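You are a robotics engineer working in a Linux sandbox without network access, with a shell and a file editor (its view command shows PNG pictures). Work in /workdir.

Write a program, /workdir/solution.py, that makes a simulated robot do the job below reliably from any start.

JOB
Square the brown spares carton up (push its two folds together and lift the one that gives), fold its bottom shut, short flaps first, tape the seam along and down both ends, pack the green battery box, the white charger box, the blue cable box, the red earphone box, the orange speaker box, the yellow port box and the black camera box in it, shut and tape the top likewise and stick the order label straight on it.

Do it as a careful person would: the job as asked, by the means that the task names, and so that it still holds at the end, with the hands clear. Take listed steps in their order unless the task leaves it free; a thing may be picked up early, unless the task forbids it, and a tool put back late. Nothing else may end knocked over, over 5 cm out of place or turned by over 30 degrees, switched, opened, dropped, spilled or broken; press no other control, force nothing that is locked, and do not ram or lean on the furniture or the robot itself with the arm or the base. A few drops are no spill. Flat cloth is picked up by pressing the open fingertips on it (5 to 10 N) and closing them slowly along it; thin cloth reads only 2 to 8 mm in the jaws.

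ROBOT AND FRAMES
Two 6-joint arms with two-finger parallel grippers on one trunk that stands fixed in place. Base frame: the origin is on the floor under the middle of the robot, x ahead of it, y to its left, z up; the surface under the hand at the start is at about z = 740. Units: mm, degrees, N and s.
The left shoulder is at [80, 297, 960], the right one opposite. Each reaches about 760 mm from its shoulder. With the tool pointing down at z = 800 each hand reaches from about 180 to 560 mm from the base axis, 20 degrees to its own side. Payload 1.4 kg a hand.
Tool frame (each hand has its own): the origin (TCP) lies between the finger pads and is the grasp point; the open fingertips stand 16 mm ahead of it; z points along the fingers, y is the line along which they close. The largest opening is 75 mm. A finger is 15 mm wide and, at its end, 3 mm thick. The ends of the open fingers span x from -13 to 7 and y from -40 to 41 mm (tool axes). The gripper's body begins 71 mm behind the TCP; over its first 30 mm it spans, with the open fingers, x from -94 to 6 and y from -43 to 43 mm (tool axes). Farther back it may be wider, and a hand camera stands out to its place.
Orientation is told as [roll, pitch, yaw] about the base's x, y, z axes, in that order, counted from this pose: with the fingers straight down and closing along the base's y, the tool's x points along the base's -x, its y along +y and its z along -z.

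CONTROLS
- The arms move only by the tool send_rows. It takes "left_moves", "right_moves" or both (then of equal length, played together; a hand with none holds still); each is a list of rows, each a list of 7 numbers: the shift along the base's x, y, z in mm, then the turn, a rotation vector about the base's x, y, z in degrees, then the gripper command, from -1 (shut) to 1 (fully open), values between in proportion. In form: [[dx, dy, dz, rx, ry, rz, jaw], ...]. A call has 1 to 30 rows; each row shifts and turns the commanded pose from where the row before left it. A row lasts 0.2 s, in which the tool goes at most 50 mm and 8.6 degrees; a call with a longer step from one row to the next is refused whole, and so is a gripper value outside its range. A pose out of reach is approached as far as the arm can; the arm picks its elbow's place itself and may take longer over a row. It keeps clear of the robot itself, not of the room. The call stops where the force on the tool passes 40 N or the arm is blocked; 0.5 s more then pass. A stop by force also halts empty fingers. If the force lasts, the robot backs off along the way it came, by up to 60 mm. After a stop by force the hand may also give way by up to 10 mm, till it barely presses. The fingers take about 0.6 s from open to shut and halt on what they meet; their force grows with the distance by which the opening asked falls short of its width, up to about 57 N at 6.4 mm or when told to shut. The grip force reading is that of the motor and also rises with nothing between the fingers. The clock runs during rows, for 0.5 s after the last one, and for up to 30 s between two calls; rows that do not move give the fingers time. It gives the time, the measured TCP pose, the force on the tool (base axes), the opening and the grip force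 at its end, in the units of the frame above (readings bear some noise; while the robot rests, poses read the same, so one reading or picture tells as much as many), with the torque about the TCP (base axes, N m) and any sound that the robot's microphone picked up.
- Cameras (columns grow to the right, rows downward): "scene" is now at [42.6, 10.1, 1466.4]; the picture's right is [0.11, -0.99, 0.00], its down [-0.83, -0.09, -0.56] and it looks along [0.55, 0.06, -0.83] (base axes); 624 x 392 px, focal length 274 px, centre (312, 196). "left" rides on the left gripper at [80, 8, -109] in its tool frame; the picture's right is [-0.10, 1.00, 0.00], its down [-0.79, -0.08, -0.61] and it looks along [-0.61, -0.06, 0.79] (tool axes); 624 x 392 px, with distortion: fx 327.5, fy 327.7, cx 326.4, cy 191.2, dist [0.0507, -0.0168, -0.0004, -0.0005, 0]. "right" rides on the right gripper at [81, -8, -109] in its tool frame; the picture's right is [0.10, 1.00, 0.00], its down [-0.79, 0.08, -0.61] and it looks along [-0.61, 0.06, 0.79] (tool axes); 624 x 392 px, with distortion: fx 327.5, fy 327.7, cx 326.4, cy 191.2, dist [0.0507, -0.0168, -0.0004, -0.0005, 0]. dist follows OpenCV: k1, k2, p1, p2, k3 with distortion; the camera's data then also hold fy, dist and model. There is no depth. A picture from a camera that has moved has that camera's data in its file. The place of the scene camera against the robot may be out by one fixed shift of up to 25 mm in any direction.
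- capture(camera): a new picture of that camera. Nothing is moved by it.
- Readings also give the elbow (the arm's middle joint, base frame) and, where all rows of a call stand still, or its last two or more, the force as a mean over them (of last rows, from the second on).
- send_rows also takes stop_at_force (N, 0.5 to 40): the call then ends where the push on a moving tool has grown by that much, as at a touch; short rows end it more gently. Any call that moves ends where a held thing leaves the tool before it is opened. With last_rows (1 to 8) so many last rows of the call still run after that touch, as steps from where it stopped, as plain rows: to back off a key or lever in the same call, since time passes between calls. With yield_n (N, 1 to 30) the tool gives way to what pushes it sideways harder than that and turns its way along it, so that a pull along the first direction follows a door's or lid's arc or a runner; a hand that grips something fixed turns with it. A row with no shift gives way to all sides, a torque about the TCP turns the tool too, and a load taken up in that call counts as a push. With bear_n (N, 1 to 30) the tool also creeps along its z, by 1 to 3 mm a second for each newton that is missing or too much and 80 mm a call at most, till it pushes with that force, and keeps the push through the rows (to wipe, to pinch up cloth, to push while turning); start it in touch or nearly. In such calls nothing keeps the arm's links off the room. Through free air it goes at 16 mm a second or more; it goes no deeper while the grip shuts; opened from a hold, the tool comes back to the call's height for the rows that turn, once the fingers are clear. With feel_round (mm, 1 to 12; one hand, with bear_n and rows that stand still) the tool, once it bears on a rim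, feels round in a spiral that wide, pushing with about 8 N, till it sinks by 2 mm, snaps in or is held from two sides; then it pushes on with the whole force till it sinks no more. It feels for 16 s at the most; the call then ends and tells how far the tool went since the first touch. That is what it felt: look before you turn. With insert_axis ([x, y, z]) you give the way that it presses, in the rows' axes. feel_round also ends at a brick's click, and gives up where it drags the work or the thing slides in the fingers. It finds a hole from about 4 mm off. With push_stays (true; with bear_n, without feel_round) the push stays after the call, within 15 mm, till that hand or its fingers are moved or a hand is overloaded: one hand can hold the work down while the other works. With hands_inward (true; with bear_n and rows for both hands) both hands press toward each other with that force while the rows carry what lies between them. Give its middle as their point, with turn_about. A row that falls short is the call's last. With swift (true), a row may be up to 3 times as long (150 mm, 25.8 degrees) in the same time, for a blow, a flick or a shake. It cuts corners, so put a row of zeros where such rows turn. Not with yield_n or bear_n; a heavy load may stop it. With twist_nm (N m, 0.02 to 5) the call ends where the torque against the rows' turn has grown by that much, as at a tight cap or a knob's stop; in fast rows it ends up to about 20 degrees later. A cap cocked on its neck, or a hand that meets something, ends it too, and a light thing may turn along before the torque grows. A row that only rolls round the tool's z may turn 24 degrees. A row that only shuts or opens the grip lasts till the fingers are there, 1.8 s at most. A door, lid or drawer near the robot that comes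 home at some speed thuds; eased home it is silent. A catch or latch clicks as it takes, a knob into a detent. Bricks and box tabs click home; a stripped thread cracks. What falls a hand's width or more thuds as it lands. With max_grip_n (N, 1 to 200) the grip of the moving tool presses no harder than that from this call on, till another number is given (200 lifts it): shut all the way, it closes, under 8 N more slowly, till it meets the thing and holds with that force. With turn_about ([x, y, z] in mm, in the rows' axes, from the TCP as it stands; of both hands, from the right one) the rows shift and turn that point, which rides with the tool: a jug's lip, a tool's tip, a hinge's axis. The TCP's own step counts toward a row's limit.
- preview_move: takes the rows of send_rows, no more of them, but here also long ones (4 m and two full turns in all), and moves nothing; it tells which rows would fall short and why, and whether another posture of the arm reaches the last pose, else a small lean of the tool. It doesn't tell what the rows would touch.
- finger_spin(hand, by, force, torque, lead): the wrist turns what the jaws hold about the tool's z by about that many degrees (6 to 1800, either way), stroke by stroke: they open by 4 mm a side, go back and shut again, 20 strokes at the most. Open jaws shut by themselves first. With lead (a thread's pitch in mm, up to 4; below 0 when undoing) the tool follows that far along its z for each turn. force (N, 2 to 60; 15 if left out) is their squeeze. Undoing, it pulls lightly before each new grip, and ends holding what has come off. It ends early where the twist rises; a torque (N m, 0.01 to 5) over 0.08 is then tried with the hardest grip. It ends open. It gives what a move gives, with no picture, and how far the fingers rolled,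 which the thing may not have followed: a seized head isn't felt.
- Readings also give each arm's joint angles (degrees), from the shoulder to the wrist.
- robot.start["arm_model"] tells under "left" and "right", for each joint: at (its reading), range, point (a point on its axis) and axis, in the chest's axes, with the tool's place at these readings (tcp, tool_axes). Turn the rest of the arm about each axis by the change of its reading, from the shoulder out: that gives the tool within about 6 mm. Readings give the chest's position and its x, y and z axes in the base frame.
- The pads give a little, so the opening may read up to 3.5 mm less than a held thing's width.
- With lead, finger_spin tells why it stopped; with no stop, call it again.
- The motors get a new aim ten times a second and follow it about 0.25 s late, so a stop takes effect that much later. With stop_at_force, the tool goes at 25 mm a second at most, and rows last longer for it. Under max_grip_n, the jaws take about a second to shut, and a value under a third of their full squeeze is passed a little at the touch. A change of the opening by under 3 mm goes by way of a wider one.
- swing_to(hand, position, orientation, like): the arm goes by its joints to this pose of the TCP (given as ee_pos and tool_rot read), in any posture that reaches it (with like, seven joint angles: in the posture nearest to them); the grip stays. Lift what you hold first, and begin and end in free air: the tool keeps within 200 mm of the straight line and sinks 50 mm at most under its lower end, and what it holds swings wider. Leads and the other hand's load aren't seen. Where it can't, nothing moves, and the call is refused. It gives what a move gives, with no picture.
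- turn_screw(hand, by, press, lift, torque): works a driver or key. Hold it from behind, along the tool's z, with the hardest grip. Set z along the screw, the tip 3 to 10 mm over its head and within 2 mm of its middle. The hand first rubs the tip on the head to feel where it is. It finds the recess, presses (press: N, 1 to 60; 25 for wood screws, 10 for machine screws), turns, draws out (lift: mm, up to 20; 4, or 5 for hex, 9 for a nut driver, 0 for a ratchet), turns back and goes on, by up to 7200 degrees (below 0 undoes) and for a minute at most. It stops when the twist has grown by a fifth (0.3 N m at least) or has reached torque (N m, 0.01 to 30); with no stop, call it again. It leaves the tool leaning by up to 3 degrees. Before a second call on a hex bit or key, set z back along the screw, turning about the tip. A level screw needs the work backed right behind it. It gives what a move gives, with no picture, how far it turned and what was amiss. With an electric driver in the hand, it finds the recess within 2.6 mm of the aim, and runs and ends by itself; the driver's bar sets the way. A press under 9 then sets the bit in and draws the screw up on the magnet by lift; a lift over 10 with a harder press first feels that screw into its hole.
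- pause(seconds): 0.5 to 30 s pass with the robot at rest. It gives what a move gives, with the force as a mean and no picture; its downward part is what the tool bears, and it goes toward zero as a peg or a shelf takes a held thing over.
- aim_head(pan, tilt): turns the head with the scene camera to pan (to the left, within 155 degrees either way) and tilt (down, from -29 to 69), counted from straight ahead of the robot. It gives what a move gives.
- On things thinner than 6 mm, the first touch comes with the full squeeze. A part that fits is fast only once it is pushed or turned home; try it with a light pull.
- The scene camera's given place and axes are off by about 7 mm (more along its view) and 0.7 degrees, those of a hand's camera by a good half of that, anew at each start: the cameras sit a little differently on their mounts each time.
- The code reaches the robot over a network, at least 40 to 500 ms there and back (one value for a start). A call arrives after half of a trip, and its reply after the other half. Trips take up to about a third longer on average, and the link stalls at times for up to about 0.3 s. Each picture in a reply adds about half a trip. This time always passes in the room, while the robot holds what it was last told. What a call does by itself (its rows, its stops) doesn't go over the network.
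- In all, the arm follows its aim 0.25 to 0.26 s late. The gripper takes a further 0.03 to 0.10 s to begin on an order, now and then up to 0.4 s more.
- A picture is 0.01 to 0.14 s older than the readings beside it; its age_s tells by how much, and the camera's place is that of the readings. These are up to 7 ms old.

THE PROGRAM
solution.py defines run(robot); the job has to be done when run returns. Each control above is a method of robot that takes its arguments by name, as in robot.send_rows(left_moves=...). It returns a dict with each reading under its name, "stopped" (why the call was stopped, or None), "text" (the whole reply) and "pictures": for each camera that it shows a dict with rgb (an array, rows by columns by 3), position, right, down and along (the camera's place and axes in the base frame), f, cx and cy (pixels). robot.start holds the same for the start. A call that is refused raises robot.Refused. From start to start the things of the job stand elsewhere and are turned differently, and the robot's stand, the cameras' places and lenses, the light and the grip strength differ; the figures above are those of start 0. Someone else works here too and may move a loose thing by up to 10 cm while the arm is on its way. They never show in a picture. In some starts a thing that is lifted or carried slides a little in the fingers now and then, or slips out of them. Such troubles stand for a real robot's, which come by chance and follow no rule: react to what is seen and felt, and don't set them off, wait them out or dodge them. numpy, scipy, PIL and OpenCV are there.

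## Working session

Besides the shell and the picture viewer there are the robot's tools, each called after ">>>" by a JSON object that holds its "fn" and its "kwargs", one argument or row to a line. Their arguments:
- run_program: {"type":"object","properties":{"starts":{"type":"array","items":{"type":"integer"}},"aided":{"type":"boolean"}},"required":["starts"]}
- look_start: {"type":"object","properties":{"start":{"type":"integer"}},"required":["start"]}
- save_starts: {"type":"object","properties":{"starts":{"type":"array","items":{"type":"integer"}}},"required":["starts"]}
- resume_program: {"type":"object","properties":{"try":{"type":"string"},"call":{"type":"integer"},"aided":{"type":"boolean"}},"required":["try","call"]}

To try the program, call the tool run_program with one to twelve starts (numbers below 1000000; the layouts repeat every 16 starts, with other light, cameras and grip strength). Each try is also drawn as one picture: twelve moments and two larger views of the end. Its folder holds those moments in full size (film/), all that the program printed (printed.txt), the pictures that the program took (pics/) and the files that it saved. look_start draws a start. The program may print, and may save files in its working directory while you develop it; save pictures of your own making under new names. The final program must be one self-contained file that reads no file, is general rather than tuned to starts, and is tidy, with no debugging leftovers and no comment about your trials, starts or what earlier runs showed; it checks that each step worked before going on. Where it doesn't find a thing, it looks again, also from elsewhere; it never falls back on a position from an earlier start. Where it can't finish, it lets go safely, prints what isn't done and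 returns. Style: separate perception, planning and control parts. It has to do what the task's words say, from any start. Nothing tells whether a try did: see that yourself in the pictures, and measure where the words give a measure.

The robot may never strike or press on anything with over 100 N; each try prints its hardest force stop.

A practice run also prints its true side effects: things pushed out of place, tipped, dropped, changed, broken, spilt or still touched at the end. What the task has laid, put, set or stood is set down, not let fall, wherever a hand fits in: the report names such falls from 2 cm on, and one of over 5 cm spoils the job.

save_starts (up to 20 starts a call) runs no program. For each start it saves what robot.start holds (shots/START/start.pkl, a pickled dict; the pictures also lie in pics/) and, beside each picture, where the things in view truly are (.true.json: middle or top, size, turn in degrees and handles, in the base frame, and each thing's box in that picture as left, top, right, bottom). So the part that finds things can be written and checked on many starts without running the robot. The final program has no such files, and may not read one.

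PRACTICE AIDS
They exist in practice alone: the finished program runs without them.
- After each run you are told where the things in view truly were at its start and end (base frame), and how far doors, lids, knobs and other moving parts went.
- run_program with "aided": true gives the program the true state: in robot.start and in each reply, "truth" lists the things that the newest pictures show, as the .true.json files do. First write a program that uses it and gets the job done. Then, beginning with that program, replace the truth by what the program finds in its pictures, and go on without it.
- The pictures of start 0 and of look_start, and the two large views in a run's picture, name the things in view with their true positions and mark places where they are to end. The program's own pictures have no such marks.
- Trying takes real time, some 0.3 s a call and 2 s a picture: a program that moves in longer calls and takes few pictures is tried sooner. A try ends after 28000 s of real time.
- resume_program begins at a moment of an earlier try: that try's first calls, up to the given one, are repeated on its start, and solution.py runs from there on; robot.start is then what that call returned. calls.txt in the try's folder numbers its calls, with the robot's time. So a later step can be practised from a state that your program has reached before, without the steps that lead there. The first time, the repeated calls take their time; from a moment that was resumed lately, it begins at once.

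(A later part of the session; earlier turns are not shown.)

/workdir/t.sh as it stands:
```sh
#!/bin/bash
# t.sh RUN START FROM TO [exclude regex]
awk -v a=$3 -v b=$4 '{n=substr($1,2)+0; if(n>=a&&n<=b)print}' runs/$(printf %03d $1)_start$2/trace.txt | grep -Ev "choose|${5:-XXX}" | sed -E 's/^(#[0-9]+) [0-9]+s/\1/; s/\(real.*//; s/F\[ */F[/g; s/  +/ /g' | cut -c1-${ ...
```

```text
truly, parts that move: brown spares carton back bottom flap turns from 90 (shut) to 0 (open) degrees: 0 at the start, 0 to 90.3 on the way, 90 at the end; brown spares carton back wall turns from 90 (shut) to 0 (open) degrees: 178 at the start, 45 to 178 on the way, 91.3 at the end; brown spares carton front bottom flap turns from 90 (shut) to 0 (open) degrees: 0 at the start, -0.8 to 90.3 on the way, 90 at the end; brown spares carton back top flap turns from 90 (shut) to 0 (open) degrees: 0 at the start, -1.6 to 90.3 on the way, 90.1 at the end; brown spares carton left bottom flap turns from 90 (shut) to 0 (open) degrees: 0 at the start, 0 to 147.1 on the way, 89.7 at the end; brown spares carton left wall turns from 90 (shut) to 0 (open) degrees: 2 at the start, 2 to 135 on the way, 88.7 at the end; brown spares carton left top flap turns from 90 (shut) to 0 (open) degrees: 0 at the start, -1.5 to 145.9 on the way, 89.9 at the end; brown spares carton front top flap turns from 90 (shut) to 0 (open) degrees: 0 at the start, 0 to 90.3 on the way, 90.2 at the end
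#183 435s !! heard: thud
#184 436s !! stopped in row 1 (right hand): the held thing left the tool; the commanded pose is now the measured one
Drawing back, as stopped in row 1 (right hand): the held thing left the tool; the commanded pose is now the measured one.
The order is packed, taped and labelled.
#522 1165s end real 1027 cpu 19

start 116: the program ran to its end; ended at 1101 s after 546 calls; force stops 0; side effects: none; picture: runs/079_start116/film.png
truly, at the start (base frame, mm): brown spares carton middle [420.0, -19.0, 742.0], turned -111.0 degrees; green battery box middle [414.0, 179.0, 749.0], turned -13.0 degrees; brown spares carton inside top [378.0, -3.0, 828.0], turned -111.0 degrees; white charger box middle [275.0, 161.0, 757.0], turned 94.0 degrees; blue cable box middle [539.0, 227.0, 752.0], turned 122.0 degrees; red earphone box middle [274.0, 308.0, 754.0], turned -176.0 degrees; orange speaker box middle [556.0, 314.0, 753.0], turned 78.0 degrees; yellow port box middle [325.0, -331.0, 750.0], turned -60.0 degrees; black camera box middle [428.0, 282.0, 751.0], turned 16.0 degrees; order label middle [635.0, -394.0, 815.0], turned -132.0 degrees; brown spares carton back bottom flap middle [272.0, -145.0, 752.0], turned to 0.0 degrees (shut 90.0, open 0.0); brown spares carton back wall middle [360.0, -178.0, 752.0], turned to 178.0 degrees (shut 90.0, open 0.0); brown spares carton left bottom flap middle [348.0, 46.0, 749.0], turned to 0.0 degrees (shut 90.0, open 0.0); brown spares carton front bottom flap middle [332.0, 14.0, 742.0], turned to 0.0 degrees (shut 90.0, open 0.0); brown spares carton back top flap middle [448.0, -211.0, 752.0], turned to 0.0 degrees (shut 90.0, open 0.0); brown spares carton left wall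 middle [432.0, 14.0, 749.0], turned to 2.0 degrees (shut 90.0, open 0.0)
truly, at the end (base frame, mm): brown spares carton middle [458.0, 48.0, 792.0], turned -41.0 degrees; order label middle [407.0, -81.0, 845.0], turned -131.0 degrees; brown spares carton back top flap middle [374.0, -52.0, 843.0], turned to 90.2 degrees (shut 90.0, open 0.0); brown spares carton left top flap middle [342.0, 33.0, 839.0], turned to 89.9 degrees (shut 90.0, open 0.0); brown spares carton back wall middle [346.0, -85.0, 792.0], turned to 90.6 degrees (shut 90.0, open 0.0); brown spares carton left wall middle [309.0, 61.0, 792.0], turned to 89.4 degrees (shut 90.0, open 0.0); red tape gun middle [406.0, -406.0, 769.0], turned 4.0 degrees; brown spares carton right top flap middle [461.0, -70.0, 839.0], turned to 89.9 degrees (shut 90.0, open 0.0); brown spares carton front top flap middle [430.0, 15.0, 843.0], turned to 90.2 degrees (shut 90.0, open 0.0); brown spares carton right wall middle [494.0, -98.0, 792.0], turned to 89.4 degrees (shut 90.0, open 0.0)
truly, parts that move: brown spares carton back bottom flap turns from 90 (shut) to 0 (open) degrees: 0 at the start, 0 to 90.3 on the way, 90 at the end; brown spares carton back wall turns from 90 (shut) to 0 (open) degrees: 178 at the start, 45 to 178 on the way, 90.6 at the end; brown spares carton left bottom flap turns from 90 (shut) to 0 (open) degrees: 0 at the start, 0 to 146.4 on the way, 89.7 at the end; brown spares carton front bottom flap turns from 90 (shut) to 0 (open) degrees: 0 at the start, -1.2 to 90.3 on the way, 90 at the end; brown spares carton back top flap turns from 90 (shut) to 0 (open) degrees: 0 at the start, -1.4 to 90.3 on the way, 90.2 at the end; brown spares carton left wall turns from 90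 (shut) to 0 (open) degrees: 2 at the start, 2 to 135 on the way, 89.4 at the end; brown spares carton left top flap turns from 90 (shut) to 0 (open) degrees: 0 at the start, -1.4 to 145.9 on the way, 89.9 at the end; brown spares carton front top flap turns from 90 (shut) to 0 (open) degrees: 0 at the start, 0 to 90.3 on the way, 90.2 at the end
#131 288s !! stopped in row 1 (right hand): the held thing left the tool; the commanded pose is now the measured one
Drawing back, as stopped in row 1 (right hand): the held thing left the tool; the commanded pose is now the measured one.
#180 365s !! stopped in row 7 (right hand): the held thing left the tool; the commanded pose is now the measured one
Drawing back, as stopped in row 7 (right hand): the held thing left the tool; the commanded pose is now the measured one.
The order is packed, taped and labelled.
#546 1100s end real 988 cpu 21

start 123: the program ran to its end; ended at 433 s after 196 calls; force stops 0; side effects: none; picture: runs/079_start123/film.png
truly, at the start (base frame, mm): brown spares carton middle [443.0, 59.0, 742.0], turned -92.0 degrees; green battery box middle [350.0, 286.0, 749.0], turned 46.0 degrees; brown spares carton inside top [399.0, 61.0, 828.0], turned -92.0 degrees; white charger box middle [427.0, 401.0, 757.0], turned -130.0 degrees; blue cable box middle [513.0, 240.0, 752.0], turned 85.0 degrees; red earphone box middle [248.0, 265.0, 754.0], turned -9.0 degrees; orange speaker box middle [539.0, 401.0, 753.0], turned 68.0 degrees; yellow port box middle [291.0, -266.0, 750.0], turned -83.0 degrees; black camera box middle [322.0, 396.0, 751.0], turned -93.0 degrees; order label middle [659.0, -309.0, 815.0], turned -127.0 degrees; brown spares carton back bottom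 flap middle [343.0, -107.0, 752.0], turned to 0.0 degrees (shut 90.0, open 0.0); brown spares carton back wall middle [437.0, -111.0, 752.0], turned to 178.0 degrees (shut 90.0, open 0.0); brown spares carton front bottom flap middle [349.0, 62.0, 742.0], turned to 0.0 degrees (shut 90.0, open 0.0); brown spares carton left bottom flap middle [355.0, 97.0, 749.0], turned to 0.0 degrees (shut 90.0, open 0.0); brown spares carton back top flap middle [531.0, -114.0, 752.0], turned to 0.0 degrees (shut 90.0, open 0.0); brown spares carton left wall middle [444.0, 94.0, 749.0], turned to 2.0 degrees (shut 90.0, open 0.0)
truly, at the end (base frame, mm): brown spares carton middle [388.0, -94.0, 876.0], turned -29.0 degrees; green battery box middle [350.0, 289.0, 749.0], turned 47.0 degrees; brown spares carton inside top [430.0, -18.0, 921.0], turned -29.0 degrees; red earphone box middle [248.0, 265.0, 754.0], turned -9.0 degrees; black camera box middle [322.0, 396.0, 751.0], turned -93.0 degrees; order label middle [659.0, -309.0, 815.0], turned -127.0 degrees
truly, parts that move: brown spares carton back bottom flap turns from 90 (shut) to 0 (open) degrees: 0 at the start, 0 to 90.3 on the way, 90.3 at the end; brown spares carton back wall turns from 90 (shut) to 0 (open) degrees: 178 at the start, 45 to 178 on the way, 92.2 at the end; brown spares carton front bottom flap turns from 90 (shut) to 0 (open) degrees: 0 at the start, -0.7 to 90.3 on the way, 90.3 at the end; brown spares carton left bottom flap turns from 90 (shut) to 0 (open) degrees: 0 at the start, 0 to 150.8 on the way, 94.2 at the end; brown spares carton back top flap turns from 90 (shut) to 0 (open) degrees: 0 at the start, 0 to 0 on the way, 0 at the end; brown spares carton left wall turns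 from 90 (shut) to 0 (open) degrees: 2 at the start, 2 to 135 on the way, 87.9 at the end; brown spares carton left top flap turns from 90 (shut) to 0 (open) degrees: 0 at the start, 0 to 0 on the way, -0 at the end; brown spares carton front top flap turns from 90 (shut) to 0 (open) degrees: 0 at the start, 0 to 0.5 on the way, 0.5 at the end
84 418s !! right hand out of reach, approached as far as the arm can: row 1 (row 1: the arm would meet the robot's body; short by 34.0 mm and 6.0 degrees)
#186 421s !! right hand out of reach, approached as far as the arm can: row 1 (row 1: the arm would meet the robot's body; short by 38.0 mm and 7.0 degrees)
While drawing back, the right hand fell short of its way.
#187 422s !! right hand out of reach, approached as far as the arm can: row 1 (row 1: the arm would meet the robot's body; short by 34.0 mm and 6.0 degrees)
#188 423s !! right hand out of reach, approached as far as the arm can: row 1 (row 1: the arm would meet the robot's body; short by 39.0 mm and 7.0 degrees)
While drawing back, the right hand fell short of its way.
#189 423s !! right hand out of reach, approached as far as the arm can: row 1 (row 1: the arm would meet the robot's body; short by 35.0 mm and 6.0 degrees)
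#191 426s !! right hand out of reach, approached as far as the arm can: row 1 (row 1: the arm would meet the robot's body; short by 39.0 mm and 7.0 degrees)
While drawing back, the right hand fell short of its way.
Stopped at step 8, as the hands cannot be drawn back.
#192 428s !! right hand out of reach, approached as far as the arm can: row 1 (row 1: the arm would meet the robot's body; short by 42.0 mm and 5.0 degrees) | heard: thud, thud, thud
Drawing back, as the right hand fell short of its way.
#193 429s !! right hand out of reach, approached as far as the arm can: row 1 (row 1: the arm would meet the robot's body; short by 39.0 mm and 7.0 degrees)
#195 432s !! right hand out of reach, approached as far as the arm can: row 1 (row 1: the arm would meet the robot's body; short by 41.0 mm and 8.0 degrees)
While drawing back, the right hand fell short of its way.
#196 433s !! right hand out of reach, approached as far as the arm can: row 1 (row 1: the arm would meet the robot's body; short by 40.0 mm and 7.0 degrees)
While drawing back, the right hand fell short of its way.
While drawing back, a move of the left hand leads out of its reach.
Stopped at step 22, as the hands cannot be drawn back.
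Not done: shut and tape the bottom; stand the carton upright; draw the carton near; pack the green box; pack the blue box; pack the yellow box; pack the red box; pack the white box; pack the black box; pack the orange box; fold the short flaps of the top; turn the top's seam to the gun; shut and tape the top; stick the label on; put the tape gun back.
#196 433s end real 382 cpu 10

start 113: the program ran to its end; ended at 685 s after 345 calls; force stops 0; side effects: none; picture: runs/079_start113/film.png
truly, at the start (base frame, mm): brown spares carton middle [481.0, -13.0, 742.0], turned -78.0 degrees; green battery box middle [421.0, 178.0, 749.0], turned -148.0 degrees; brown spares carton inside top [437.0, -22.0, 828.0], turned -78.0 degrees; white charger box middle [668.0, 93.0, 757.0], turned -106.0 degrees; blue cable box middle [521.0, 216.0, 752.0], turned -36.0 degrees; red earphone box middle [330.0, 151.0, 754.0], turned 172.0 degrees; orange speaker box middle [680.0, 304.0, 753.0], turned 73.0 degrees; yellow port box middle [378.0, -378.0, 750.0], turned -55.0 degrees; black camera box middle [624.0, 223.0, 751.0], turned -133.0 degrees; order label middle [728.0, -431.0, 815.0], turned -120.0 degrees; brown spares carton front bottom flap middle [389.0, -33.0, 742.0], turned to 0.0 degrees (shut 90.0, open 0.0); brown spares carton back bottom flap middle [425.0, -199.0, 752.0], turned to 0.0 degrees (shut 90.0, open 0.0); brown spares carton left bottom flap middle [385.0, 3.0, 749.0], turned to 0.0 degrees (shut 90.0, open 0.0); brown spares carton back wall middle [517.0, -179.0, 752.0], turned to 178.0 degrees (shut 90.0, open 0.0); brown spares carton left wall middle [473.0, 22.0, 749.0], turned to 2.0 degrees (shut 90.0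, open 0.0); brown spares carton front top flap middle [572.0, 7.0, 742.0], turned to 0.0 degrees (shut 90.0, open 0.0)
truly, at the end (base frame, mm): brown spares carton middle [491.0, -15.0, 792.0], turned -90.0 degrees; green battery box middle [431.0, -90.0, 756.0], turned 180.0 degrees; white charger box middle [613.0, 133.0, 757.0], turned -105.0 degrees; red earphone box middle [437.0, -14.0, 758.0], turned -180.0 degrees; orange speaker box middle [680.0, 304.0, 753.0], turned 73.0 degrees; yellow port box middle [429.0, 52.0, 757.0], turned 1.0 degrees; black camera box middle [624.0, 223.0, 751.0], turned -133.0 degrees; order label middle [728.0, -431.0, 815.0], turned -120.0 degrees; brown spares carton front bottom flap middle [447.0, -15.0, 742.0], turned to 90.1 degrees (shut 90.0, open 0.0); brown spares carton left wall middle [404.0, 103.0, 792.0], turned to 87.8 degrees (shut 90.0, open 0.0); brown spares carton front top flap middle [490.0, -15.0, 886.0], turned to 1.1 degrees (shut 90.0, open 0.0); brown spares carton left bottom flap middle [405.0, 60.0, 746.0], turned to 89.8 degrees (shut 90.0, open 0.0); brown spares carton left top flap middle [404.0, 102.0, 882.0], turned to 1.4 degrees (shut 90.0, open 0.0); carton leaflet middle [838.0, -35.0, 873.0], turned -93.0 degrees; brown spares carton back bottom flap middle [360.0, -22.0, 742.0], turned to 90.0 degrees (shut 90.0, open 0.0); brown spares carton right top flap middle [404.0, -139.0, 882.0], turned to 1.3 degrees (shut 90.0, open 0.0)
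truly, parts that move: brown spares carton front bottom flap turns from 90 (shut) to 0 (open) degrees: 0 at the start, -0.3 to 90.3 on the way, 90.1 at the end; brown spares carton back bottom flap turns from 90 (shut) to 0 (open) degrees: 0 at the start, 0 to 90.3 on the way, 90 at the end; brown spares carton left bottom flap turns from 90 (shut) to 0 (open) degrees: 0 at the start, 0 to 148.7 on the way, 89.8 at the end; brown spares carton back wall turns from 90 (shut) to 0 (open) degrees: 178 at the start, 45 to 178 on the way, 92.2 at the end; brown spares carton left wall turns from 90 (shut) to 0 (open) degrees: 2 at the start, 2 to 135 on the way, 87.8 at the end; brown spares carton front top flap turns from 90 (shut) to 0 (open) degrees: 0 at the start, -0.4 to 3 on the way, 1.1 at the end; brown spares carton left top flap turns from 90 (shut) to 0 (open) degrees: 0 at the start, 0 to 1.8 on the way, 1.4 at the end; brown spares carton back top flap turns from 90 (shut) to 0 (open) degrees: 0 at the start, -0.9 to 1.1 on the way, -0.9 at the end
arm was blocked (hand on something outside); the commanded pose is now the measured one
While drawing back, stopped in row 2 (left hand): the arm was blocked (hand on something outside); the commanded pose is now the measured one.
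#337 673s !! stopped in row 1 (left hand): the arm was blocked (hand on something outside); the commanded pose is now the measured one
#338 675s !! stopped in row 1 (left hand): the arm was blocked (hand on something outside); the commanded pose is now the measured one
While drawing back, stopped in row 1 (left hand): the arm was blocked (hand on something outside); the commanded pose is now the measured one.
Stopped at step 15, as the hands cannot be drawn back.
#339 676s !! stopped in row 1 (left hand): the arm was blocked (hand on something outside); the commanded pose is now the measured one
Drawing back, as stopped in row 1 (left hand): the arm was blocked (hand on something outside); the commanded pose is now the measured one.
#340 678s !! stopped in row 1 (left hand): the arm was blocked (hand on something outside); the commanded pose is now the measured one
#341 679s !! stopped in row 1 (left hand): the arm was blocked (hand on something outside); the commanded pose is now the measured one
While drawing back, stopped in row 1 (left hand): the arm was blocked (hand on something outside); the commanded pose is now the measured one.
#342 681s !! stopped in row 1 (left hand): the arm was blocked (hand on something outside); the commanded pose is now the measured one
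#343 681s !! stopped in row 1 (left hand): the arm was blocked (hand on something outside); the commanded pose is now the measured one
While drawing back, stopped in row 1 (left hand): the arm was blocked (hand on something outside); the commanded pose is now the measured one.
#344 683s !! stopped in row 1 (left hand): the arm was blocked (hand on something outside); the commanded pose is now the measured one
#345 685s !! stopped in row 1 (left hand): the arm was blocked (hand on something outside); the commanded pose is now the measured one
While drawing back, stopped in row 1 (left hand): the arm was blocked (hand on something outside); the commanded pose is now the measured one.
Stopped at step 22, as the hands cannot be drawn back.
Not done: pack the white box; pack the black box; pack the orange box; fold the short flaps of the top; turn the top's seam to the gun; shut and tape the top; stick the label on; put the tape gun back.
#345 685s end real 575 cpu 14

start 117: the program ran to its end; ended at 957 s after 467 calls; force stops 0; side effects: none; picture: runs/079_start117/film.png
truly, at the start (base frame, mm): brown spares carton middle [387.0, 41.0, 742.0], turned -94.0 degrees; green battery box middle [399.0, 232.0, 749.0], turned -110.0 degrees; brown spares carton inside top [343.0, 44.0, 828.0], turned -94.0 degrees; white charger box middle [295.0, 263.0, 757.0], turned -118.0 degrees; blue cable box middle [578.0, 71.0, 752.0], turned -40.0 degrees; red earphone box middle [258.0, 353.0, 754.0], turned -9.0 degrees; orange speaker box middle [505.0, 296.0, 753.0], turned 159.0 degrees; yellow port box middle [297.0, -343.0, 750.0], turned -65.0 degrees; black camera box middle [492.0, 211.0, 751.0], turned 162.0 degrees; order label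 middle [642.0, -343.0, 815.0], turned -136.0 degrees; brown spares carton back bottom flap middle [281.0, -122.0, 752.0], turned to 0.0 degrees (shut 90.0, open 0.0); brown spares carton back wall middle [374.0, -129.0, 752.0], turned to 178.0 degrees (shut 90.0, open 0.0); brown spares carton front bottom flap middle [294.0, 48.0, 742.0], turned to 0.0 degrees (shut 90.0, open 0.0); brown spares carton left bottom flap middle [300.0, 83.0, 749.0], turned to 0.0 degrees (shut 90.0, open 0.0); brown spares carton left wall middle [390.0, 76.0, 749.0], turned to 2.0 degrees (shut 90.0, open 0.0); brown spares carton back top flap middle [468.0, -136.0, 752.0], turned to 0.0 degrees (shut 90.0, open 0.0)
truly, at the end (base frame, mm): brown spares carton middle [469.0, 60.0, 792.0], turned -27.0 degrees; order label middle [426.0, -75.0, 845.0], turned -118.0 degrees; red tape gun middle [399.0, -357.0, 769.0], turned 4.0 degrees; brown spares carton back top flap middle [412.0, -58.0, 843.0], turned to 90.2 degrees (shut 90.0, open 0.0); brown spares carton back wall middle [393.0, -96.0, 792.0], turned to 91.2 degrees (shut 90.0, open 0.0); brown spares carton left top flap middle [361.0, 18.0, 839.0], turned to 90.0 degrees (shut 90.0, open 0.0); brown spares carton left wall middle [322.0, 37.0, 792.0], turned to 88.8 degrees (shut 90.0, open 0.0); brown spares carton front top flap middle [449.0, 21.0, 843.0], turned to 90.2 degrees (shut 90.0, open 0.0); brown spares carton right top flap middle [500.0, -55.0, 839.0], turned to 90.1 degrees (shut 90.0, open 0.0)
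truly, parts that move: brown spares carton back bottom flap turns from 90 (shut) to 0 (open) degrees: 0 at the start, -0.1 to 90.3 on the way, 90 at the end; brown spares carton back wall turns from 90 (shut) to 0 (open) degrees: 178 at the start, 45 to 178 on the way, 91.2 at the end; brown spares carton front bottom flap turns from 90 (shut) to 0 (open) degrees: 0 at the start, -0.2 to 90.3 on the way, 90 at the end; brown spares carton left bottom flap turns from 90 (shut) to 0 (open) degrees: 0 at the start, 0 to 150.8 on the way, 89.7 at the end; brown spares carton left wall turns from 90 (shut) to 0 (open) degrees: 2 at the start, 2 to 135 on the way, 88.8 at the end; brown spares carton back top flap turns from 90 (shut) to 0 (open) degrees: 0 at the start, -1.2 to 90.3 on the way, 90.2 at the end; brown spares carton left top flap turns from 90 (shut) to 0 (open) degrees: 0 at the start, -1.5 to 141.3 on the way, 90 at the end; brown spares carton front top flap turns from 90 (shut) to 0 (open) degrees: 0 at the start, 0 to 90.3 on the way, 90.2 at the end
The order is packed, taped and labelled.
#467 956s end real 871 cpu 18

start 103: the program ran to its end; ended at 1161 s after 563 calls; force stops 0; side effects: none; picture: runs/079_start103/film.png
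truly, at the start (base frame, mm): brown spares carton middle [523.0, -87.0, 742.0], turned -100.0 degrees; green battery box middle [547.0, 227.0, 749.0], turned 51.0 degrees; brown spares carton inside top [479.0, -79.0, 828.0], turned -100.0 degrees; white charger box middle [379.0, 130.0, 757.0], turned 167.0 degrees; blue cable box middle [722.0, -102.0, 752.0], turned 53.0 degrees; red earphone box middle [421.0, 231.0, 754.0], turned -140.0 degrees; orange speaker box middle [678.0, 191.0, 753.0], turned 149.0 degrees; yellow port box middle [480.0, -414.0, 750.0], turned -116.0 degrees; black camera box middle [743.0, 35.0, 751.0], turned 151.0 degrees; order label middle [779.0, -458.0, 815.0], turned -147.0 degrees; brown spares carton back bottom flap middle [400.0, -237.0, 752.0], turned to 0.0 degrees (shut 90.0, open 0.0); brown spares carton right bottom flap middle [398.0, -272.0, 745.0], turned to -0.0 degrees (shut 90.0, open 0.0); brown spares carton back wall middle [492.0, -254.0, 752.0], turned to 178.0 degrees (shut 90.0, open 0.0); brown spares carton left bottom flap middle [441.0, -36.0, 749.0], turned to 0.0 degrees (shut 90.0, open 0.0); brown spares carton front bottom flap middle [431.0, -70.0, 742.0], turned to 0.0 degrees (shut 90.0, open 0.0); brown spares carton back top flap middle [585.0, -271.0, 752.0], turned to 0.0 degrees (shut 90.0, open 0.0)
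truly, at the end (base frame, mm): brown spares carton middle [527.0, 50.0, 792.0], turned -32.0 degrees; order label middle [481.0, -72.0, 845.0], turned -122.0 degrees; brown spares carton back top flap middle [461.0, -63.0, 843.0], turned to 90.2 degrees (shut 90.0, open 0.0); brown spares carton back wall middle [439.0, -100.0, 792.0], turned to 91.4 degrees (shut 90.0, open 0.0); brown spares carton left top flap middle [416.0, 17.0, 839.0], turned to 89.9 degrees (shut 90.0, open 0.0); brown spares carton left wall middle [379.0, 39.0, 792.0], turned to 88.6 degrees (shut 90.0, open 0.0); brown spares carton right top flap middle [549.0, -68.0, 839.0], turned to 90.0 degrees (shut 90.0, open 0.0); brown spares carton front top flap middle [504.0, 13.0, 843.0], turned to 90.2 degrees (shut 90.0, open 0.0)
truly, parts that move: brown spares carton back bottom flap turns from 90 (shut) to 0 (open) degrees: 0 at the start, -1.4 to 90.3 on the way, 90 at the end; brown spares carton right bottom flap turns from 90 (shut) to 0 (open) degrees: -0 at the start, -0 to 151.1 on the way, 89.7 at the end; brown spares carton back wall turns from 90 (shut) to 0 (open) degrees: 178 at the start, 45 to 178 on the way, 91.4 at the end; brown spares carton left bottom flap turns from 90 (shut) to 0 (open) degrees: 0 at the start, 0 to 145.6 on the way, 89.7 at the end; brown spares carton front bottom flap turns from 90 (shut) to 0 (open) degrees: 0 at the start, -0.9 to 90.3 on the way, 90 at the end; brown spares carton back top flap turns from 90 (shut) to 0 (open) degrees: 0 at the start, -1 to 90.3 on the way, 90.2 at the end; brown spares carton left wall turns from 90 (shut) to 0 (open) degrees: 2 at the start, 2 to 135 on the way, 88.6 at the end; brown spares carton left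 top flap turns from 90 (shut) to 0 (open) degrees: 0 at the start, 0 to 141.3 on the way, 89.9 at the end
Drawing back, as a move of the right hand leads out of its reach.
#274 575s !! the right forearm leant on something, up to 6 N
#356 750s !! stopped in row 5 (left hand): the arm was blocked (hand on something outside); the commanded pose is now the measured one
Drawing back, as stopped in row 5 (left hand): the arm was blocked (hand on something outside); the commanded pose is now the measured one.
The order is packed, taped and labelled.
#563 1161s end real 983 cpu 20

start 105: the program ran to its end; ended at 1359 s after 541 calls; force stops 0; side effects: none; picture: runs/079_start105/film.png
truly, at the start (base frame, mm): brown spares carton middle [514.0, -56.0, 742.0], turned -88.0 degrees; green battery box middle [501.0, 157.0, 749.0], turned -89.0 degrees; brown spares carton inside top [470.0, -58.0, 828.0], turned -88.0 degrees; white charger box middle [382.0, 141.0, 757.0], turned -61.0 degrees; blue cable box middle [596.0, 129.0, 752.0], turned 21.0 degrees; red earphone box middle [398.0, 241.0, 754.0], turned -26.0 degrees; orange speaker box middle [646.0, 226.0, 753.0], turned -30.0 degrees; yellow port box middle [400.0, -434.0, 750.0], turned -97.0 degrees; black camera box middle [512.0, 246.0, 751.0], turned -87.0 degrees; brown spares carton back bottom flap middle [428.0, -230.0, 752.0], turned to 0.0 degrees (shut 90.0, open 0.0); brown spares carton front bottom flap middle [421.0, -60.0, 742.0], turned to 0.0 degrees (shut 90.0, open 0.0); brown spares carton left bottom flap middle [423.0, -25.0, 749.0], turned to 0.0 degrees (shut 90.0, open 0.0); brown spares carton back wall middle [522.0, -226.0, 752.0], turned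 to 178.0 degrees (shut 90.0, open 0.0); brown spares carton left wall middle [513.0, -21.0, 749.0], turned to 2.0 degrees (shut 90.0, open 0.0); brown spares carton back top flap middle [615.0, -222.0, 752.0], turned to -0.0 degrees (shut 90.0, open 0.0); open hand-over box middle [610.0, 450.0, 782.0], turned 0.0 degrees
truly, at the end (base frame, mm): brown spares carton middle [470.0, 47.0, 792.0], turned -33.0 degrees; order label middle [421.0, -73.0, 845.0], turned -123.0 degrees; brown spares carton back top flap middle [402.0, -64.0, 843.0], turned to 90.2 degrees (shut 90.0, open 0.0); brown spares carton back wall middle [379.0, -101.0, 792.0], turned to 91.5 degrees (shut 90.0, open 0.0); brown spares carton left top flap middle [359.0, 17.0, 839.0], turned to 90.0 degrees (shut 90.0, open 0.0); brown spares carton left wall middle [322.0, 40.0, 792.0], turned to 88.5 degrees (shut 90.0, open 0.0); brown spares carton right top flap middle [490.0, -71.0, 839.0], turned to 90.0 degrees (shut 90.0, open 0.0); brown spares carton front top flap middle [446.0, 11.0, 843.0], turned to 90.2 degrees (shut 90.0, open 0.0); brown spares carton back bottom flap middle [402.0, -64.0, 742.0], turned to 90.0 degrees (shut 90.0, open 0.0); brown spares carton right wall middle [527.0, -93.0, 792.0], turned to 88.5 degrees (shut 90.0, open 0.0)
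truly, parts that move: brown spares carton back bottom flap turns from 90 (shut) to 0 (open) degrees: 0 at the start, -1.5 to 90.3 on the way, 90 at the end; brown spares carton front bottom flap turns from 90 (shut) to 0 (open) degrees: 0 at the start, -1.5 to 90.3 on the way, 90 at the end; brown spares carton left bottom flap turns from 90 (shut) to 0 (open) degrees: 0 at the start, -0.3 to 145.4 on the way, 89.7 at the end; brown spares carton back wall turns from 90 (shut) to 0 (open) degrees: 178 at the start, 45 to 178 on the way, 91.5 at the end; brown spares carton left wall turns from 90 (shut) to 0 (open) degrees: 2 at the start, 2 to 135 on the way, 88.5 at the end; brown spares carton back top flap turns from 90 (shut) to 0 (open) degrees: -0 at the start, -1.5 to 90.3 on the way, 90.2 at the end; brown spares carton left top flap turns from 90 (shut) to 0 (open) degrees: 0 at the start, 0 to 145.8 on the way, 90 at the end; brown spares carton front top flap turns from 90 (shut) to 0 (open) degrees: 0 at the start, 0 to 90.3 on the way, 90.2 at the end
Drawing back, as the tape has not taken on the carton.
The order is packed, taped and labelled.
#541 1357s end real 1136 cpu 19

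start 106: the program ran to its end; ended at 1085 s after 539 calls; force stops 0; side effects: none; picture: runs/079_start106/film.png
truly, at the start (base frame, mm): brown spares carton middle [435.0, 95.0, 742.0], turned -90.0 degrees; green battery box middle [506.0, 274.0, 749.0], turned 47.0 degrees; brown spares carton inside top [390.0, 95.0, 828.0], turned -90.0 degrees; white charger box middle [635.0, 372.0, 757.0], turned 108.0 degrees; blue cable box middle [637.0, 126.0, 752.0], turned 145.0 degrees; red earphone box middle [317.0, 343.0, 754.0], turned -175.0 degrees; orange speaker box middle [418.0, 407.0, 753.0], turned 38.0 degrees; yellow port box middle [334.0, -258.0, 750.0], turned -87.0 degrees; black camera box middle [650.0, 221.0, 751.0], turned -41.0 degrees; order label middle [671.0, -288.0, 815.0], turned -132.0 degrees; brown spares carton back bottom flap middle [341.0, -75.0, 752.0], turned to 0.0 degrees (shut 90.0, open 0.0); brown spares carton left bottom flap middle [345.0, 130.0, 749.0], turned to 0.0 degrees (shut 90.0, open 0.0); brown spares carton left wall middle [435.0, 130.0, 749.0], turned to 2.0 degrees (shut 90.0, open 0.0); brown spares carton front bottom flap middle [341.0, 95.0, 742.0], turned to 0.0 degrees (shut 90.0, open 0.0); brown spares carton back wall middle [435.0, -75.0, 752.0], turned to 178.0 degrees (shut 90.0, open 0.0); brown spares carton left top flap middle [525.0, 130.0, 749.0], turned to 0.0 degrees (shut 90.0, open 0.0)
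truly, at the end (base frame, mm): brown spares carton middle [468.0, 102.0, 792.0], turned -29.0 degrees; order label middle [426.0, -25.0, 845.0], turned -120.0 degrees; brown spares carton left top flap middle [359.0, 63.0, 839.0], turned to 90.0 degrees (shut 90.0, open 0.0); brown spares carton left wall middle [321.0, 83.0, 792.0], turned to 88.6 degrees (shut 90.0, open 0.0); brown spares carton front top flap middle [447.0, 64.0, 843.0], turned to 90.2 degrees (shut 90.0, open 0.0); red tape gun middle [449.0, -306.0, 769.0], turned 5.0 degrees; brown spares carton back top flap middle [408.0, -14.0, 843.0], turned to 90.3 degrees (shut 90.0, open 0.0); brown spares carton back wall middle [388.0, -52.0, 792.0], turned to 91.4 degrees (shut 90.0, open 0.0); brown spares carton right top flap middle [496.0, -14.0, 839.0], turned to 90.0 degrees (shut 90.0, open 0.0)
truly, parts that move: brown spares carton back bottom flap turns from 90 (shut) to 0 (open) degrees: 0 at the start, 0 to 90.3 on the way, 90 at the end; brown spares carton left bottom flap turns from 90 (shut) to 0 (open) degrees: 0 at the start, 0 to 148.2 on the way, 89.7 at the end; brown spares carton left wall turns from 90 (shut) to 0 (open) degrees: 2 at the start, 2 to 135 on the way, 88.6 at the end; brown spares carton front bottom flap turns from 90 (shut) to 0 (open) degrees: 0 at the start, -1 to 90.3 on the way, 90 at the end; brown spares carton back wall turns from 90 (shut) to 0 (open) degrees: 178 at the start, 45 to 178 on the way, 91.4 at the end; brown spares carton left top flap turns from 90 (shut) to 0 (open) degrees: 0 at the start, -1.5 to 145.9 on the way, 90 at the end; brown spares carton front top flap turns from 90 (shut) to 0 (open) degrees: 0 at the start, 0 to 90.3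 on the way, 90.2 at the end; brown spares carton back top flap turns from 90 (shut) to 0 (open) degrees: 0 at the start, -1.6 to 90.3 on the way, 90.3 at the end
Drawing back, as the fingers have slipped off the carton's folds.
The order is packed, taped and labelled.
#539 1084s end real 955 cpu 19

start 108: the program ran to its end; ended at 1102 s after 494 calls; force stops 0; side effects: none; picture: runs/079_start108/film.png
truly, at the start (base frame, mm): brown spares carton middle [411.0, -13.0, 742.0], turned -88.0 degrees; green battery box middle [467.0, 193.0, 749.0], turned -117.0 degrees; brown spares carton inside top [367.0, -15.0, 828.0], turned -88.0 degrees; white charger box middle [581.0, 145.0, 757.0], turned 12.0 degrees; blue cable box middle [591.0, 327.0, 752.0], turned -174.0 degrees; red earphone box middle [292.0, 251.0, 754.0], turned -63.0 degrees; orange speaker box middle [272.0, 159.0, 753.0], turned -174.0 degrees; yellow port box middle [288.0, -342.0, 750.0], turned -72.0 degrees; black camera box middle [381.0, 210.0, 751.0], turned -159.0 degrees; order label middle [641.0, -430.0, 815.0], turned -135.0 degrees; brown spares carton left bottom flap middle [320.0, 19.0, 749.0], turned to 0.0 degrees (shut 90.0, open 0.0); brown spares carton left wall middle [410.0, 22.0, 749.0], turned to 2.0 degrees (shut 90.0, open 0.0); brown spares carton back bottom flap middle [324.0, -186.0, 752.0], turned to 0.0 degrees (shut 90.0, open 0.0); brown spares carton front bottom flap middle [318.0, -16.0, 742.0], turned to 0.0 degrees (shut 90.0, open 0.0); brown spares carton left top flap middle [500.0, 26.0, 749.0], turned to 0.0 degrees (shut 90.0, open 0.0); brown spares carton back wall middle [418.0, -183.0, 752.0], turned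 to 178.0 degrees (shut 90.0, open 0.0)
truly, at the end (base frame, mm): brown spares carton middle [458.0, 63.0, 792.0], turned -27.0 degrees; order label middle [418.0, -58.0, 845.0], turned -116.0 degrees; brown spares carton back top flap middle [402.0, -55.0, 843.0], turned to 90.2 degrees (shut 90.0, open 0.0); brown spares carton back wall middle [382.0, -94.0, 792.0], turned to 91.4 degrees (shut 90.0, open 0.0); brown spares carton left top flap middle [350.0, 21.0, 839.0], turned to 90.0 degrees (shut 90.0, open 0.0); red tape gun middle [398.0, -408.0, 769.0], turned 6.0 degrees; brown spares carton left wall middle [311.0, 40.0, 792.0], turned to 88.6 degrees (shut 90.0, open 0.0); brown spares carton front top flap middle [438.0, 24.0, 843.0], turned to 90.2 degrees (shut 90.0, open 0.0); brown spares carton right top flap middle [489.0, -52.0, 839.0], turned to 90.0 degrees (shut 90.0, open 0.0); brown spares carton back bottom flap middle [402.0, -55.0, 742.0], turned to 90.0 degrees (shut 90.0, open 0.0)
truly, parts that move: brown spares carton left bottom flap turns from 90 (shut) to 0 (open) degrees: 0 at the start, 0 to 145.8 on the way, 89.7 at the end; brown spares carton left wall turns from 90 (shut) to 0 (open) degrees: 2 at the start, 2 to 135 on the way, 88.6 at the end; brown spares carton back bottom flap turns from 90 (shut) to 0 (open) degrees: 0 at the start, 0 to 90.3 on the way, 90 at the end; brown spares carton front bottom flap turns from 90 (shut) to 0 (open) degrees: 0 at the start, -0.5 to 90.3 on the way, 90 at the end; brown spares carton left top flap turns from 90 (shut) to 0 (open) degrees: 0 at the start, 0 to 145.9 on the way, 90 at the end; brown spares carton back wall turns from 90 (shut) to 0 (open) degrees: 178 at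 the start, 45 to 178 on the way, 91.4 at the end; brown spares carton back top flap turns from 90 (shut) to 0 (open) degrees: 0 at the start, -1.1 to 90.3 on the way, 90.2 at the end; brown spares carton front top flap turns from 90 (shut) to 0 (open) degrees: 0 at the start, 0 to 90.3 on the way, 90.2 at the end
The order is packed, taped and labelled.
#494 1101s end real 938 cpu 18

start 109: the program ran to its end; ended at 1054 s after 538 calls; force stops 0; side effects: none; picture: runs/079_start109/film.png
truly, at the start (base frame, mm): brown spares carton middle [485.0, -22.0, 742.0], turned -97.0 degrees; green battery box middle [647.0, 178.0, 749.0], turned -165.0 degrees; brown spares carton inside top [441.0, -17.0, 828.0], turned -97.0 degrees; white charger box middle [418.0, 159.0, 757.0], turned -19.0 degrees; blue cable box middle [641.0, -160.0, 752.0], turned 147.0 degrees; red earphone box middle [543.0, 206.0, 754.0], turned 25.0 degrees; orange speaker box middle [556.0, 314.0, 753.0], turned 155.0 degrees; yellow port box middle [393.0, -358.0, 750.0], turned -76.0 degrees; black camera box middle [362.0, 262.0, 751.0], turned -11.0 degrees; order label middle [749.0, -395.0, 815.0], turned -138.0 degrees; brown spares carton back bottom flap middle [372.0, -180.0, 752.0], turned to 0.0 degrees (shut 90.0, open 0.0); brown spares carton back wall middle [465.0, -191.0, 752.0], turned to 178.0 degrees (shut 90.0, open 0.0); brown spares carton front bottom flap middle [392.0, -11.0, 742.0], turned to 0.0 degrees (shut 90.0, open 0.0); brown spares carton left bottom flap middle [400.0, 23.0, 749.0], turned to 0.0 degrees (shut 90.0, open 0.0); brown spares carton left wall middle [489.0, 13.0, 749.0], turned to 2.0 degrees (shut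 90.0, open 0.0); brown spares carton back top flap middle [558.0, -202.0, 752.0], turned to 0.0 degrees (shut 90.0, open 0.0)
truly, at the end (base frame, mm): brown spares carton middle [479.0, 62.0, 792.0], turned -30.0 degrees; order label middle [435.0, -60.0, 845.0], turned -119.0 degrees; brown spares carton back top flap middle [416.0, -52.0, 843.0], turned to 90.2 degrees (shut 90.0, open 0.0); brown spares carton left top flap middle [369.0, 26.0, 839.0], turned to 90.0 degrees (shut 90.0, open 0.0); brown spares carton back wall middle [395.0, -89.0, 792.0], turned to 91.0 degrees (shut 90.0, open 0.0); brown spares carton left wall middle [331.0, 47.0, 792.0], turned to 89.0 degrees (shut 90.0, open 0.0); brown spares carton front top flap middle [457.0, 25.0, 843.0], turned to 90.2 degrees (shut 90.0, open 0.0); brown spares carton right top flap middle [505.0, -53.0, 839.0], turned to 90.0 degrees (shut 90.0, open 0.0); red tape gun middle [496.0, -411.0, 769.0], turned 5.0 degrees
truly, parts that move: brown spares carton back bottom flap turns from 90 (shut) to 0 (open) degrees: 0 at the start, 0 to 90.3 on the way, 90 at the end; brown spares carton back wall turns from 90 (shut) to 0 (open) degrees: 178 at the start, 45 to 178 on the way, 91 at the end; brown spares carton front bottom flap turns from 90 (shut) to 0 (open) degrees: 0 at the start, -0.6 to 90.3 on the way, 90 at the end; brown spares carton left bottom flap turns from 90 (shut) to 0 (open) degrees: 0 at the start, 0 to 147.9 on the way, 89.7 at the end; brown spares carton left wall turns from 90 (shut) to 0 (open) degrees: 2 at the start, 2 to 135 on the way, 89 at the end; brown spares carton back top flap turns from 90 (shut) to 0 (open) degrees: 0 at the start, -1.7 to 90.3 on the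 way, 90.2 at the end; brown spares carton left top flap turns from 90 (shut) to 0 (open) degrees: 0 at the start, 0 to 141.3 on the way, 90 at the end; brown spares carton front top flap turns from 90 (shut) to 0 (open) degrees: 0 at the start, -0.2 to 90.3 on the way, 90.2 at the end
#55 109s !! stopped in row 5 (left hand): the held thing left the tool; the commanded pose is now the measured one
Drawing back, as stopped in row 5 (left hand): the held thing left the tool; the commanded pose is now the measured one.
#213 434s !! stopped in row 8 (left hand): the arm was blocked (hand on something outside); the commanded pose is now the measured one
Drawing back, as stopped in row 8 (left hand): the arm was blocked (hand on something outside); the commanded pose is now the measured one.
The order is packed, taped and labelled.
#538 1054s end real 937 cpu 19
```

```bash
cd /workdir && for s in 91 107 106 123; do echo "--- $s"; grep -E "squeezed|squaring|failed the fingers" runs/079_start$s/trace.txt | cut -c1-140 | head -24; done; echo; grep -E "squeezed|squaring" runs/074_start91/trace.txt | cut -c1-140 | head -4
```

```text
--- 91
#82 177s squaring (-10) (-20 24) [0,0,0] 12
#87 189s squeezed 4 L(miss[-2,8,0] F[ 0.5 -7.7 -3.2] w0.0) R(miss[3,9,3] F[-1.2  3.3  3.8] w48.5)
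#90 194s squeezed 1.45 L(miss[-2,8,0] F[ 0.5 -7.7 -3.2] w0.0) R(miss[0,10,3] F[-1.2  3.1  4.2] w48.7)
#91 199s squeezed 1.45 L(miss[-6,-26,6] F[-0.1 -0.1  0. ] w0.0) R(miss[-5,30,3] F[-0.5 -0.9  1.6] w48.5)
#91 199s failed the fingers have slipped off the carton's folds
#111 237s squaring (-10) (-20 24) [0,0,0] 12
#116 249s squeezed 4 L(miss[-3,7,0] F[ 0.7 -7.5 -2.6] w0.0) R(miss[0,8,2] F[-1.1  3.5  3.5] w48.3)
#117 254s squeezed 4 L(miss[-4,-25,8] F[-0.2 -0.3 -0.5] w0.0) R(miss[-6,29,3] F[-0. -0. -0.] w47.9)
#117 254s failed the fingers have slipped off the carton's folds
#137 292s squaring (-10) (-20 18) [0,0,0] 11
#142 304s squeezed 4 L(miss[-4,7,0] F[ 0.9 -7.6 -2.8] w0.0) R(miss[2,9,2] F[-1.1  4.   2.2] w48.2)
#145 308s squeezed 2 L(miss[-4,7,0] F[ 0.8 -7.6 -2.8] w0.0) R(miss[0,9,3] F[-0.9  4.   2. ] w48.1)
#146 314s squeezed 2 L(miss[-2,-24,6] F[-0.9  0.3  0.8] w0.0) R(miss[-8,28,2] F[-0.4 -0.5  0.6] w48.1)
#146 314s failed the fingers have slipped off the carton's folds
#166 351s squaring (-10) (-20 18) [0,0,0] 11
#171 364s squeezed 4 L(miss[-5,7,0] F[ 1.2 -7.7 -3. ] w0.1) R(miss[-1,9,2] F[-1.   4.   1.8] w47.8)
#172 369s squeezed 4 L(miss[0,-24,5] F[-1.2  0.9  1.9] w0.1) R(miss[-10,29,1] F[-0.4 -0.9  1.5] w47.9)
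#172 369s failed the fingers have slipped off the carton's folds
--- 107
#73 161s squaring (-10) (-32 18) [0,0,0] 8
#78 173s squeezed 4 L(miss[-3,8,0] F[ 0.6 -7.8 -3.1] w0.3) R(miss[5,9,5] F[-1.4  4.   2. ] w48.7)
#81 178s squeezed 0.42 L(miss[-3,8,0] F[ 0.7 -7.8 -3.2] w0.3) R(miss[1,9,4] F[-0.5  4.2  1. ] w48.6)
#82 184s squeezed 0.42 L(miss[-1,-25,8] F[-0.5 -0.3 -0.5] w0.3) R(miss[-9,28,3] F[ 0.2  0.3 -0.5] w48.0)
#82 184s failed the fingers have slipped off the carton's folds
#102 222s squaring (-10) (-32 18) [0,0,0] 6
#107 235s squeezed 4 L(miss[-4,8,0] F[ 0.8 -7.9 -3.5] w0.2) R(miss[4,9,4] F[-1.7  3.9  2.7] w48.4)
#110 240s squeezed 0.97 L(miss[-4,8,0] F[ 0.8 -7.9 -3.5] w0.2) R(miss[1,9,3] F[-1.   4.1  1.5] w48.3)
#111 245s squeezed 0.97 L(miss[-5,8,0] F[ 1.3 -7.4 -2.4] w0.2) R(miss[4,-12,3] F[ 1.5  8.8 -5.9] w49.1)
#112 247s squeezed 0.97 L(miss[-5,7,0] F[ 1.3 -6.3 -2.1] w0.2) R(miss[7,-9,10] F[ 2.1  7.8 -7.3] w48.3)
#113 248s squeezed 0.97 L(miss[-2,19,-8] F[ 1.1 -9.4 -3.1] w0.2) R(miss[7,-8,11] F[ 2.2  7.7 -7.4] w48.3)
#114 253s squeezed 0.97 L(miss[-5,2,-6] F[-0.  -2.1  2.6] w0.2) R(miss[12,18,20] F[-0.2  1.1 -4.5] w48.1)
--- 106
#73 136s squaring (-10) (-20 24) [0,0,0] 11
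#78 146s squeezed 4 L(miss[-3,7,1] F[ 0.7 -7.6 -3.1] w0.0) R(miss[-3,8,1] F[-0.7  3.8  2.6] w48.3)
#79 151s squeezed 4 L(miss[-6,-25,8] F[-0.2 -0.   0.1] w0.0) R(miss[-4,30,4] F[-0.5 -0.7  1. ] w48.0)
#79 151s failed the fingers have slipped off the carton's folds
#99 183s squaring (-10) (-20 24) [0,0,0] 10
#104 193s squeezed 4 L(miss[-3,7,1] F[ 1.1 -7.8 -3.6] w0.0) R(miss[-2,9,2] F[-0.7  3.8  2.1] w48.5)
#107 197s squeezed 2 L(miss[-3,7,1] F[ 1.1 -8.  -4.1] w0.0) R(miss[-6,8,0] F[-0.8  3.5  3.4] w48.2)
#110 201s squeezed 4 L(miss[-3,7,1] F[ 1.  -7.9 -4.1] w0.0) R(miss[-9,8,-3] F[-0.6  3.5  3.9] w48.5)
#113 205s squeezed 6 L(miss[-3,7,1] F[ 1.  -7.9 -4.1] w0.0) R(miss[-7,8,-3] F[-1.1  3.3  4.2] w48.3)
#114 210s squeezed 6 L(miss[-3,6,1] F[ 1.2 -7.2 -2.9] w0.0) R(miss[0,13,7] F[ 0.3  4.1 -4. ] w48.9)
#115 211s squeezed 6 L(miss[-2,6,1] F[ 1.  -6.4 -3. ] w0.0) R(miss[0,13,5] F[-0.1  2.7 -3. ] w48.8)
#116 212s squeezed 6 L(miss[-2,6,-10] F[-0.  -5.2  1.6] w0.0) R(miss[1,14,12] F[ 0.8  3.5 -5.2] w49.1)
#117 216s squeezed 6 L(miss[-5,0,-5] F[-0.1 -1.3  3. ] w0.0) R(miss[-1,9,5] F[ 0.1  1.7 -3.2] w48.2)
--- 123
#73 149s squaring (-10) (-20 18) [0,0,0] 13
#78 160s squeezed 4 L(miss[-3,6,0] F[ 0.1 -7.2 -2.1] w0.1) R(miss[5,7,3] F[-0.7  4.4  1.9] w48.3)
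#81 165s squeezed 1.47 L(miss[-3,6,0] F[ 0.1 -7.3 -2.2] w0.1) R(miss[4,7,3] F[-0.5  4.6  1.2] w48.5)
#82 170s squeezed 1.47 L(miss[-3,6,0] F[ 0.4 -7.1 -2.3] w0.1) R(miss[3,-13,4] F[ 1.2  8.8 -6.2] w48.5)
#83 172s squeezed 1.47 L(miss[-3,6,0] F[ 0.2 -5.7 -1.5] w0.1) R(miss[3,-9,8] F[ 1.8  7.6 -7.1] w48.6)
#84 173s squeezed 1.47 L(miss[-1,18,-14] F[-0.3 -8.3 -0.4] w0.1) R(miss[3,-9,9] F[ 1.9  7.7 -7.4] w48.6)
#85 177s squeezed 1.47 L(miss[-1,4,-4] F[-0.3 -2.9  1.7] w0.1) R(miss[12,18,19] F[-0.   1.2 -4.7] w47.9)

#73 157s squaring (-10) (-32 18) [0,0,0] 9
#78 169s squeezed 4 L(miss[-2,7,0] F[ 0.4 -7.4 -2.4] w0.0) R(miss[3,8,3] F[-1.2  4.3  1.9] w48.3)
#81 173s squeezed 1.59 L(miss[-3,6,0] F[ 0.4 -7.4 -2.3] w0.0) R(miss[3,8,4] F[-0.6  4.5  1.2] w48.5)
#82 179s squeezed 1.59 L(miss[-3,-26,7] F[-0.7  0.3  0.8] w0.0) R(miss[-10,31,4] F[-0.7 -1.1  1.5] w47.8)
```

```bash
cd /workdir && ./t.sh 79 107 222 231 | cut -c1-200; echo; ./t.sh 79 109 206 214 | cut -c1-200; echo; ./t.sh 79 103 346 357 | cut -c1-200; echo;  ./t.sh 79 113 322 336 | cut -c1-200; echo; ./t.sh 79 123 170 183 | cut -c1-240
```

```text
#224 carton 3 0.84 0.74 [424,1,876] h-34 Z[0,0,-1] a88 f[90,90,90,90] TRUE e[-1,1,-1] r[0,0,0] a87 bb90 fb90 lb90
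#226 taped (1.00 1.00 1.00)
#226 == 8 stand the carton upright 
#228 check 0.71 0.71 [418,1,876] h-34 Z[0,0,-1] a88 f[90,90,90,90] TRUE e[-7,1,-1] r[0,0,0] a87 bb90 fb90 lb90 rb91
#229 pinched L(miss[-5,4,-5] F[6.2 -4.2 0.9] w0.1) R(miss[0,1,-6] F[-6.2 2.5 2.5] w0.1)
#230 !! stopped in row 7 (left hand): the arm was blocked (hand on something outside); the commanded pose is now the measured one
#230 failed stopped in row 7 (left hand): the arm was blocked (hand on something outside); the commanded pose is now the measured one

#206 carton 3 0.85 0.66 [431,-26,876] h-29 Z[0,0,-1] a88 f[90,90,90,90] TRUE e[1,-2,-1] r[0,0,0] a88 bb90 fb90 lb90 rb90
#208 taped (1.00 1.00 1.00)
#208 == 8 stand the carton upright 
#211 check 0.63 0.63 [425,-26,876] h-29 Z[0,0,-1] a88 f[90,90,90,90] TRUE e[-5,-2,-1] r[0,0,0] a88 bb90 fb90 lb90
#212 pinched L(miss[-1,1,-1] F[6.2 -3.6 0.6] w0.0) R(miss[0,-1,-10] F[-6.2 2.8 2.1] w0.0)
#213 !! stopped in row 8 (left hand): the arm was blocked (hand on something outside); the commanded pose is now the measured one
#213 failed stopped in row 8 (left hand): the arm was blocked (hand on something outside); the commanded pose is now the measured one

#347 lowered L(miss[-1,-4,2] F[0.3 0.6 -0.6] w45.5)
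#348 put (0 0 0) L(miss[-1,0,5] F[0.4 -0.1 -1.5] w45.5)
#351 stowed [12,-30,-84] whi416,-30(?)
#351 == 15 pack the black box 
#351 shifting bla740,32(?)
#351 slide (left bla683,73(?))
#354 box (0.73 bla744,39(e2,4,0/0))
#356 !! stopped in row 5 (left hand): the arm was blocked (hand on something outside); the commanded pose is now the measured one
#356 failed stopped in row 5 (left hand): the arm was blocked (hand on something outside); the commanded pose is now the measured one

#322 stowed [-4,34,-87] red438,-15(?)
#322 == 14 pack the white box 
#322 shifting whi671,91(?)
#324 box (0.60 whi660,86(e-8,-6,0/-17))
#326 box (0.55 whi674,77(e7,-15,0/-27))
#328 box (0.62 whi667,75(e0,-17,0/-41))
#329 over L(miss[2,2,-1] F[1.6 -1. -0.7] w68.2)
#332 failed the left hand has missed its grasp
#334 !! stopped in row 8 (left hand): the arm was blocked (hand on something outside); the commanded pose is now the measured one
#336 !! stopped in row 2 (left hand): the arm was blocked (hand on something outside); the commanded pose is now the measured one

#170 !! heard: rip
#170 edge 110 4 28 R(miss[1,0,0] F[-0.2 -0.2 -3.9] w21.9)
#171 edge 108 6 28 R(miss[4,0,0] F[-0.7 -0.3 -5.5] w21.9)
#171 stroke over r[111,3,11] F[-0.4 -0.7 -5.5] l[-45,18,6] F[0.9 0.5 -13.6]
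#172 !! heard: rip
#172 stroke on r[78,0,12] F[-0.5 -0.3 -5.5] l[-45,18,6] F[0.9 0.5 -13.6]
#173 !! heard: rip
#175 !! heard: rip, rip, rip
#175 stroke along r[-110,7,13] F[-0.1 0.2 -6.8] l[10,53,7] F[-0.1 0.7 -11.3]
#176 stroke out r[-148,0,-15] F[0.3 0.4 0.3] l[9,52,7] F[-0.2 0.8 -15.4]
#177 !! heard: rip, rip
#177 stroke down r[-136,-1,-54] F[5. 0.4 -0.7] l[11,52,7] F[-3.6 0.8 -15.4]
#179 !! heard: snap
#182 route right -5
#183 !! right hand out of reach, approached as far as the arm can: row 7 (row 7: the arm would meet the robot's body; short by 15.0 mm and 3.0 degrees)
#183 failed the right hand fell short of its way
```

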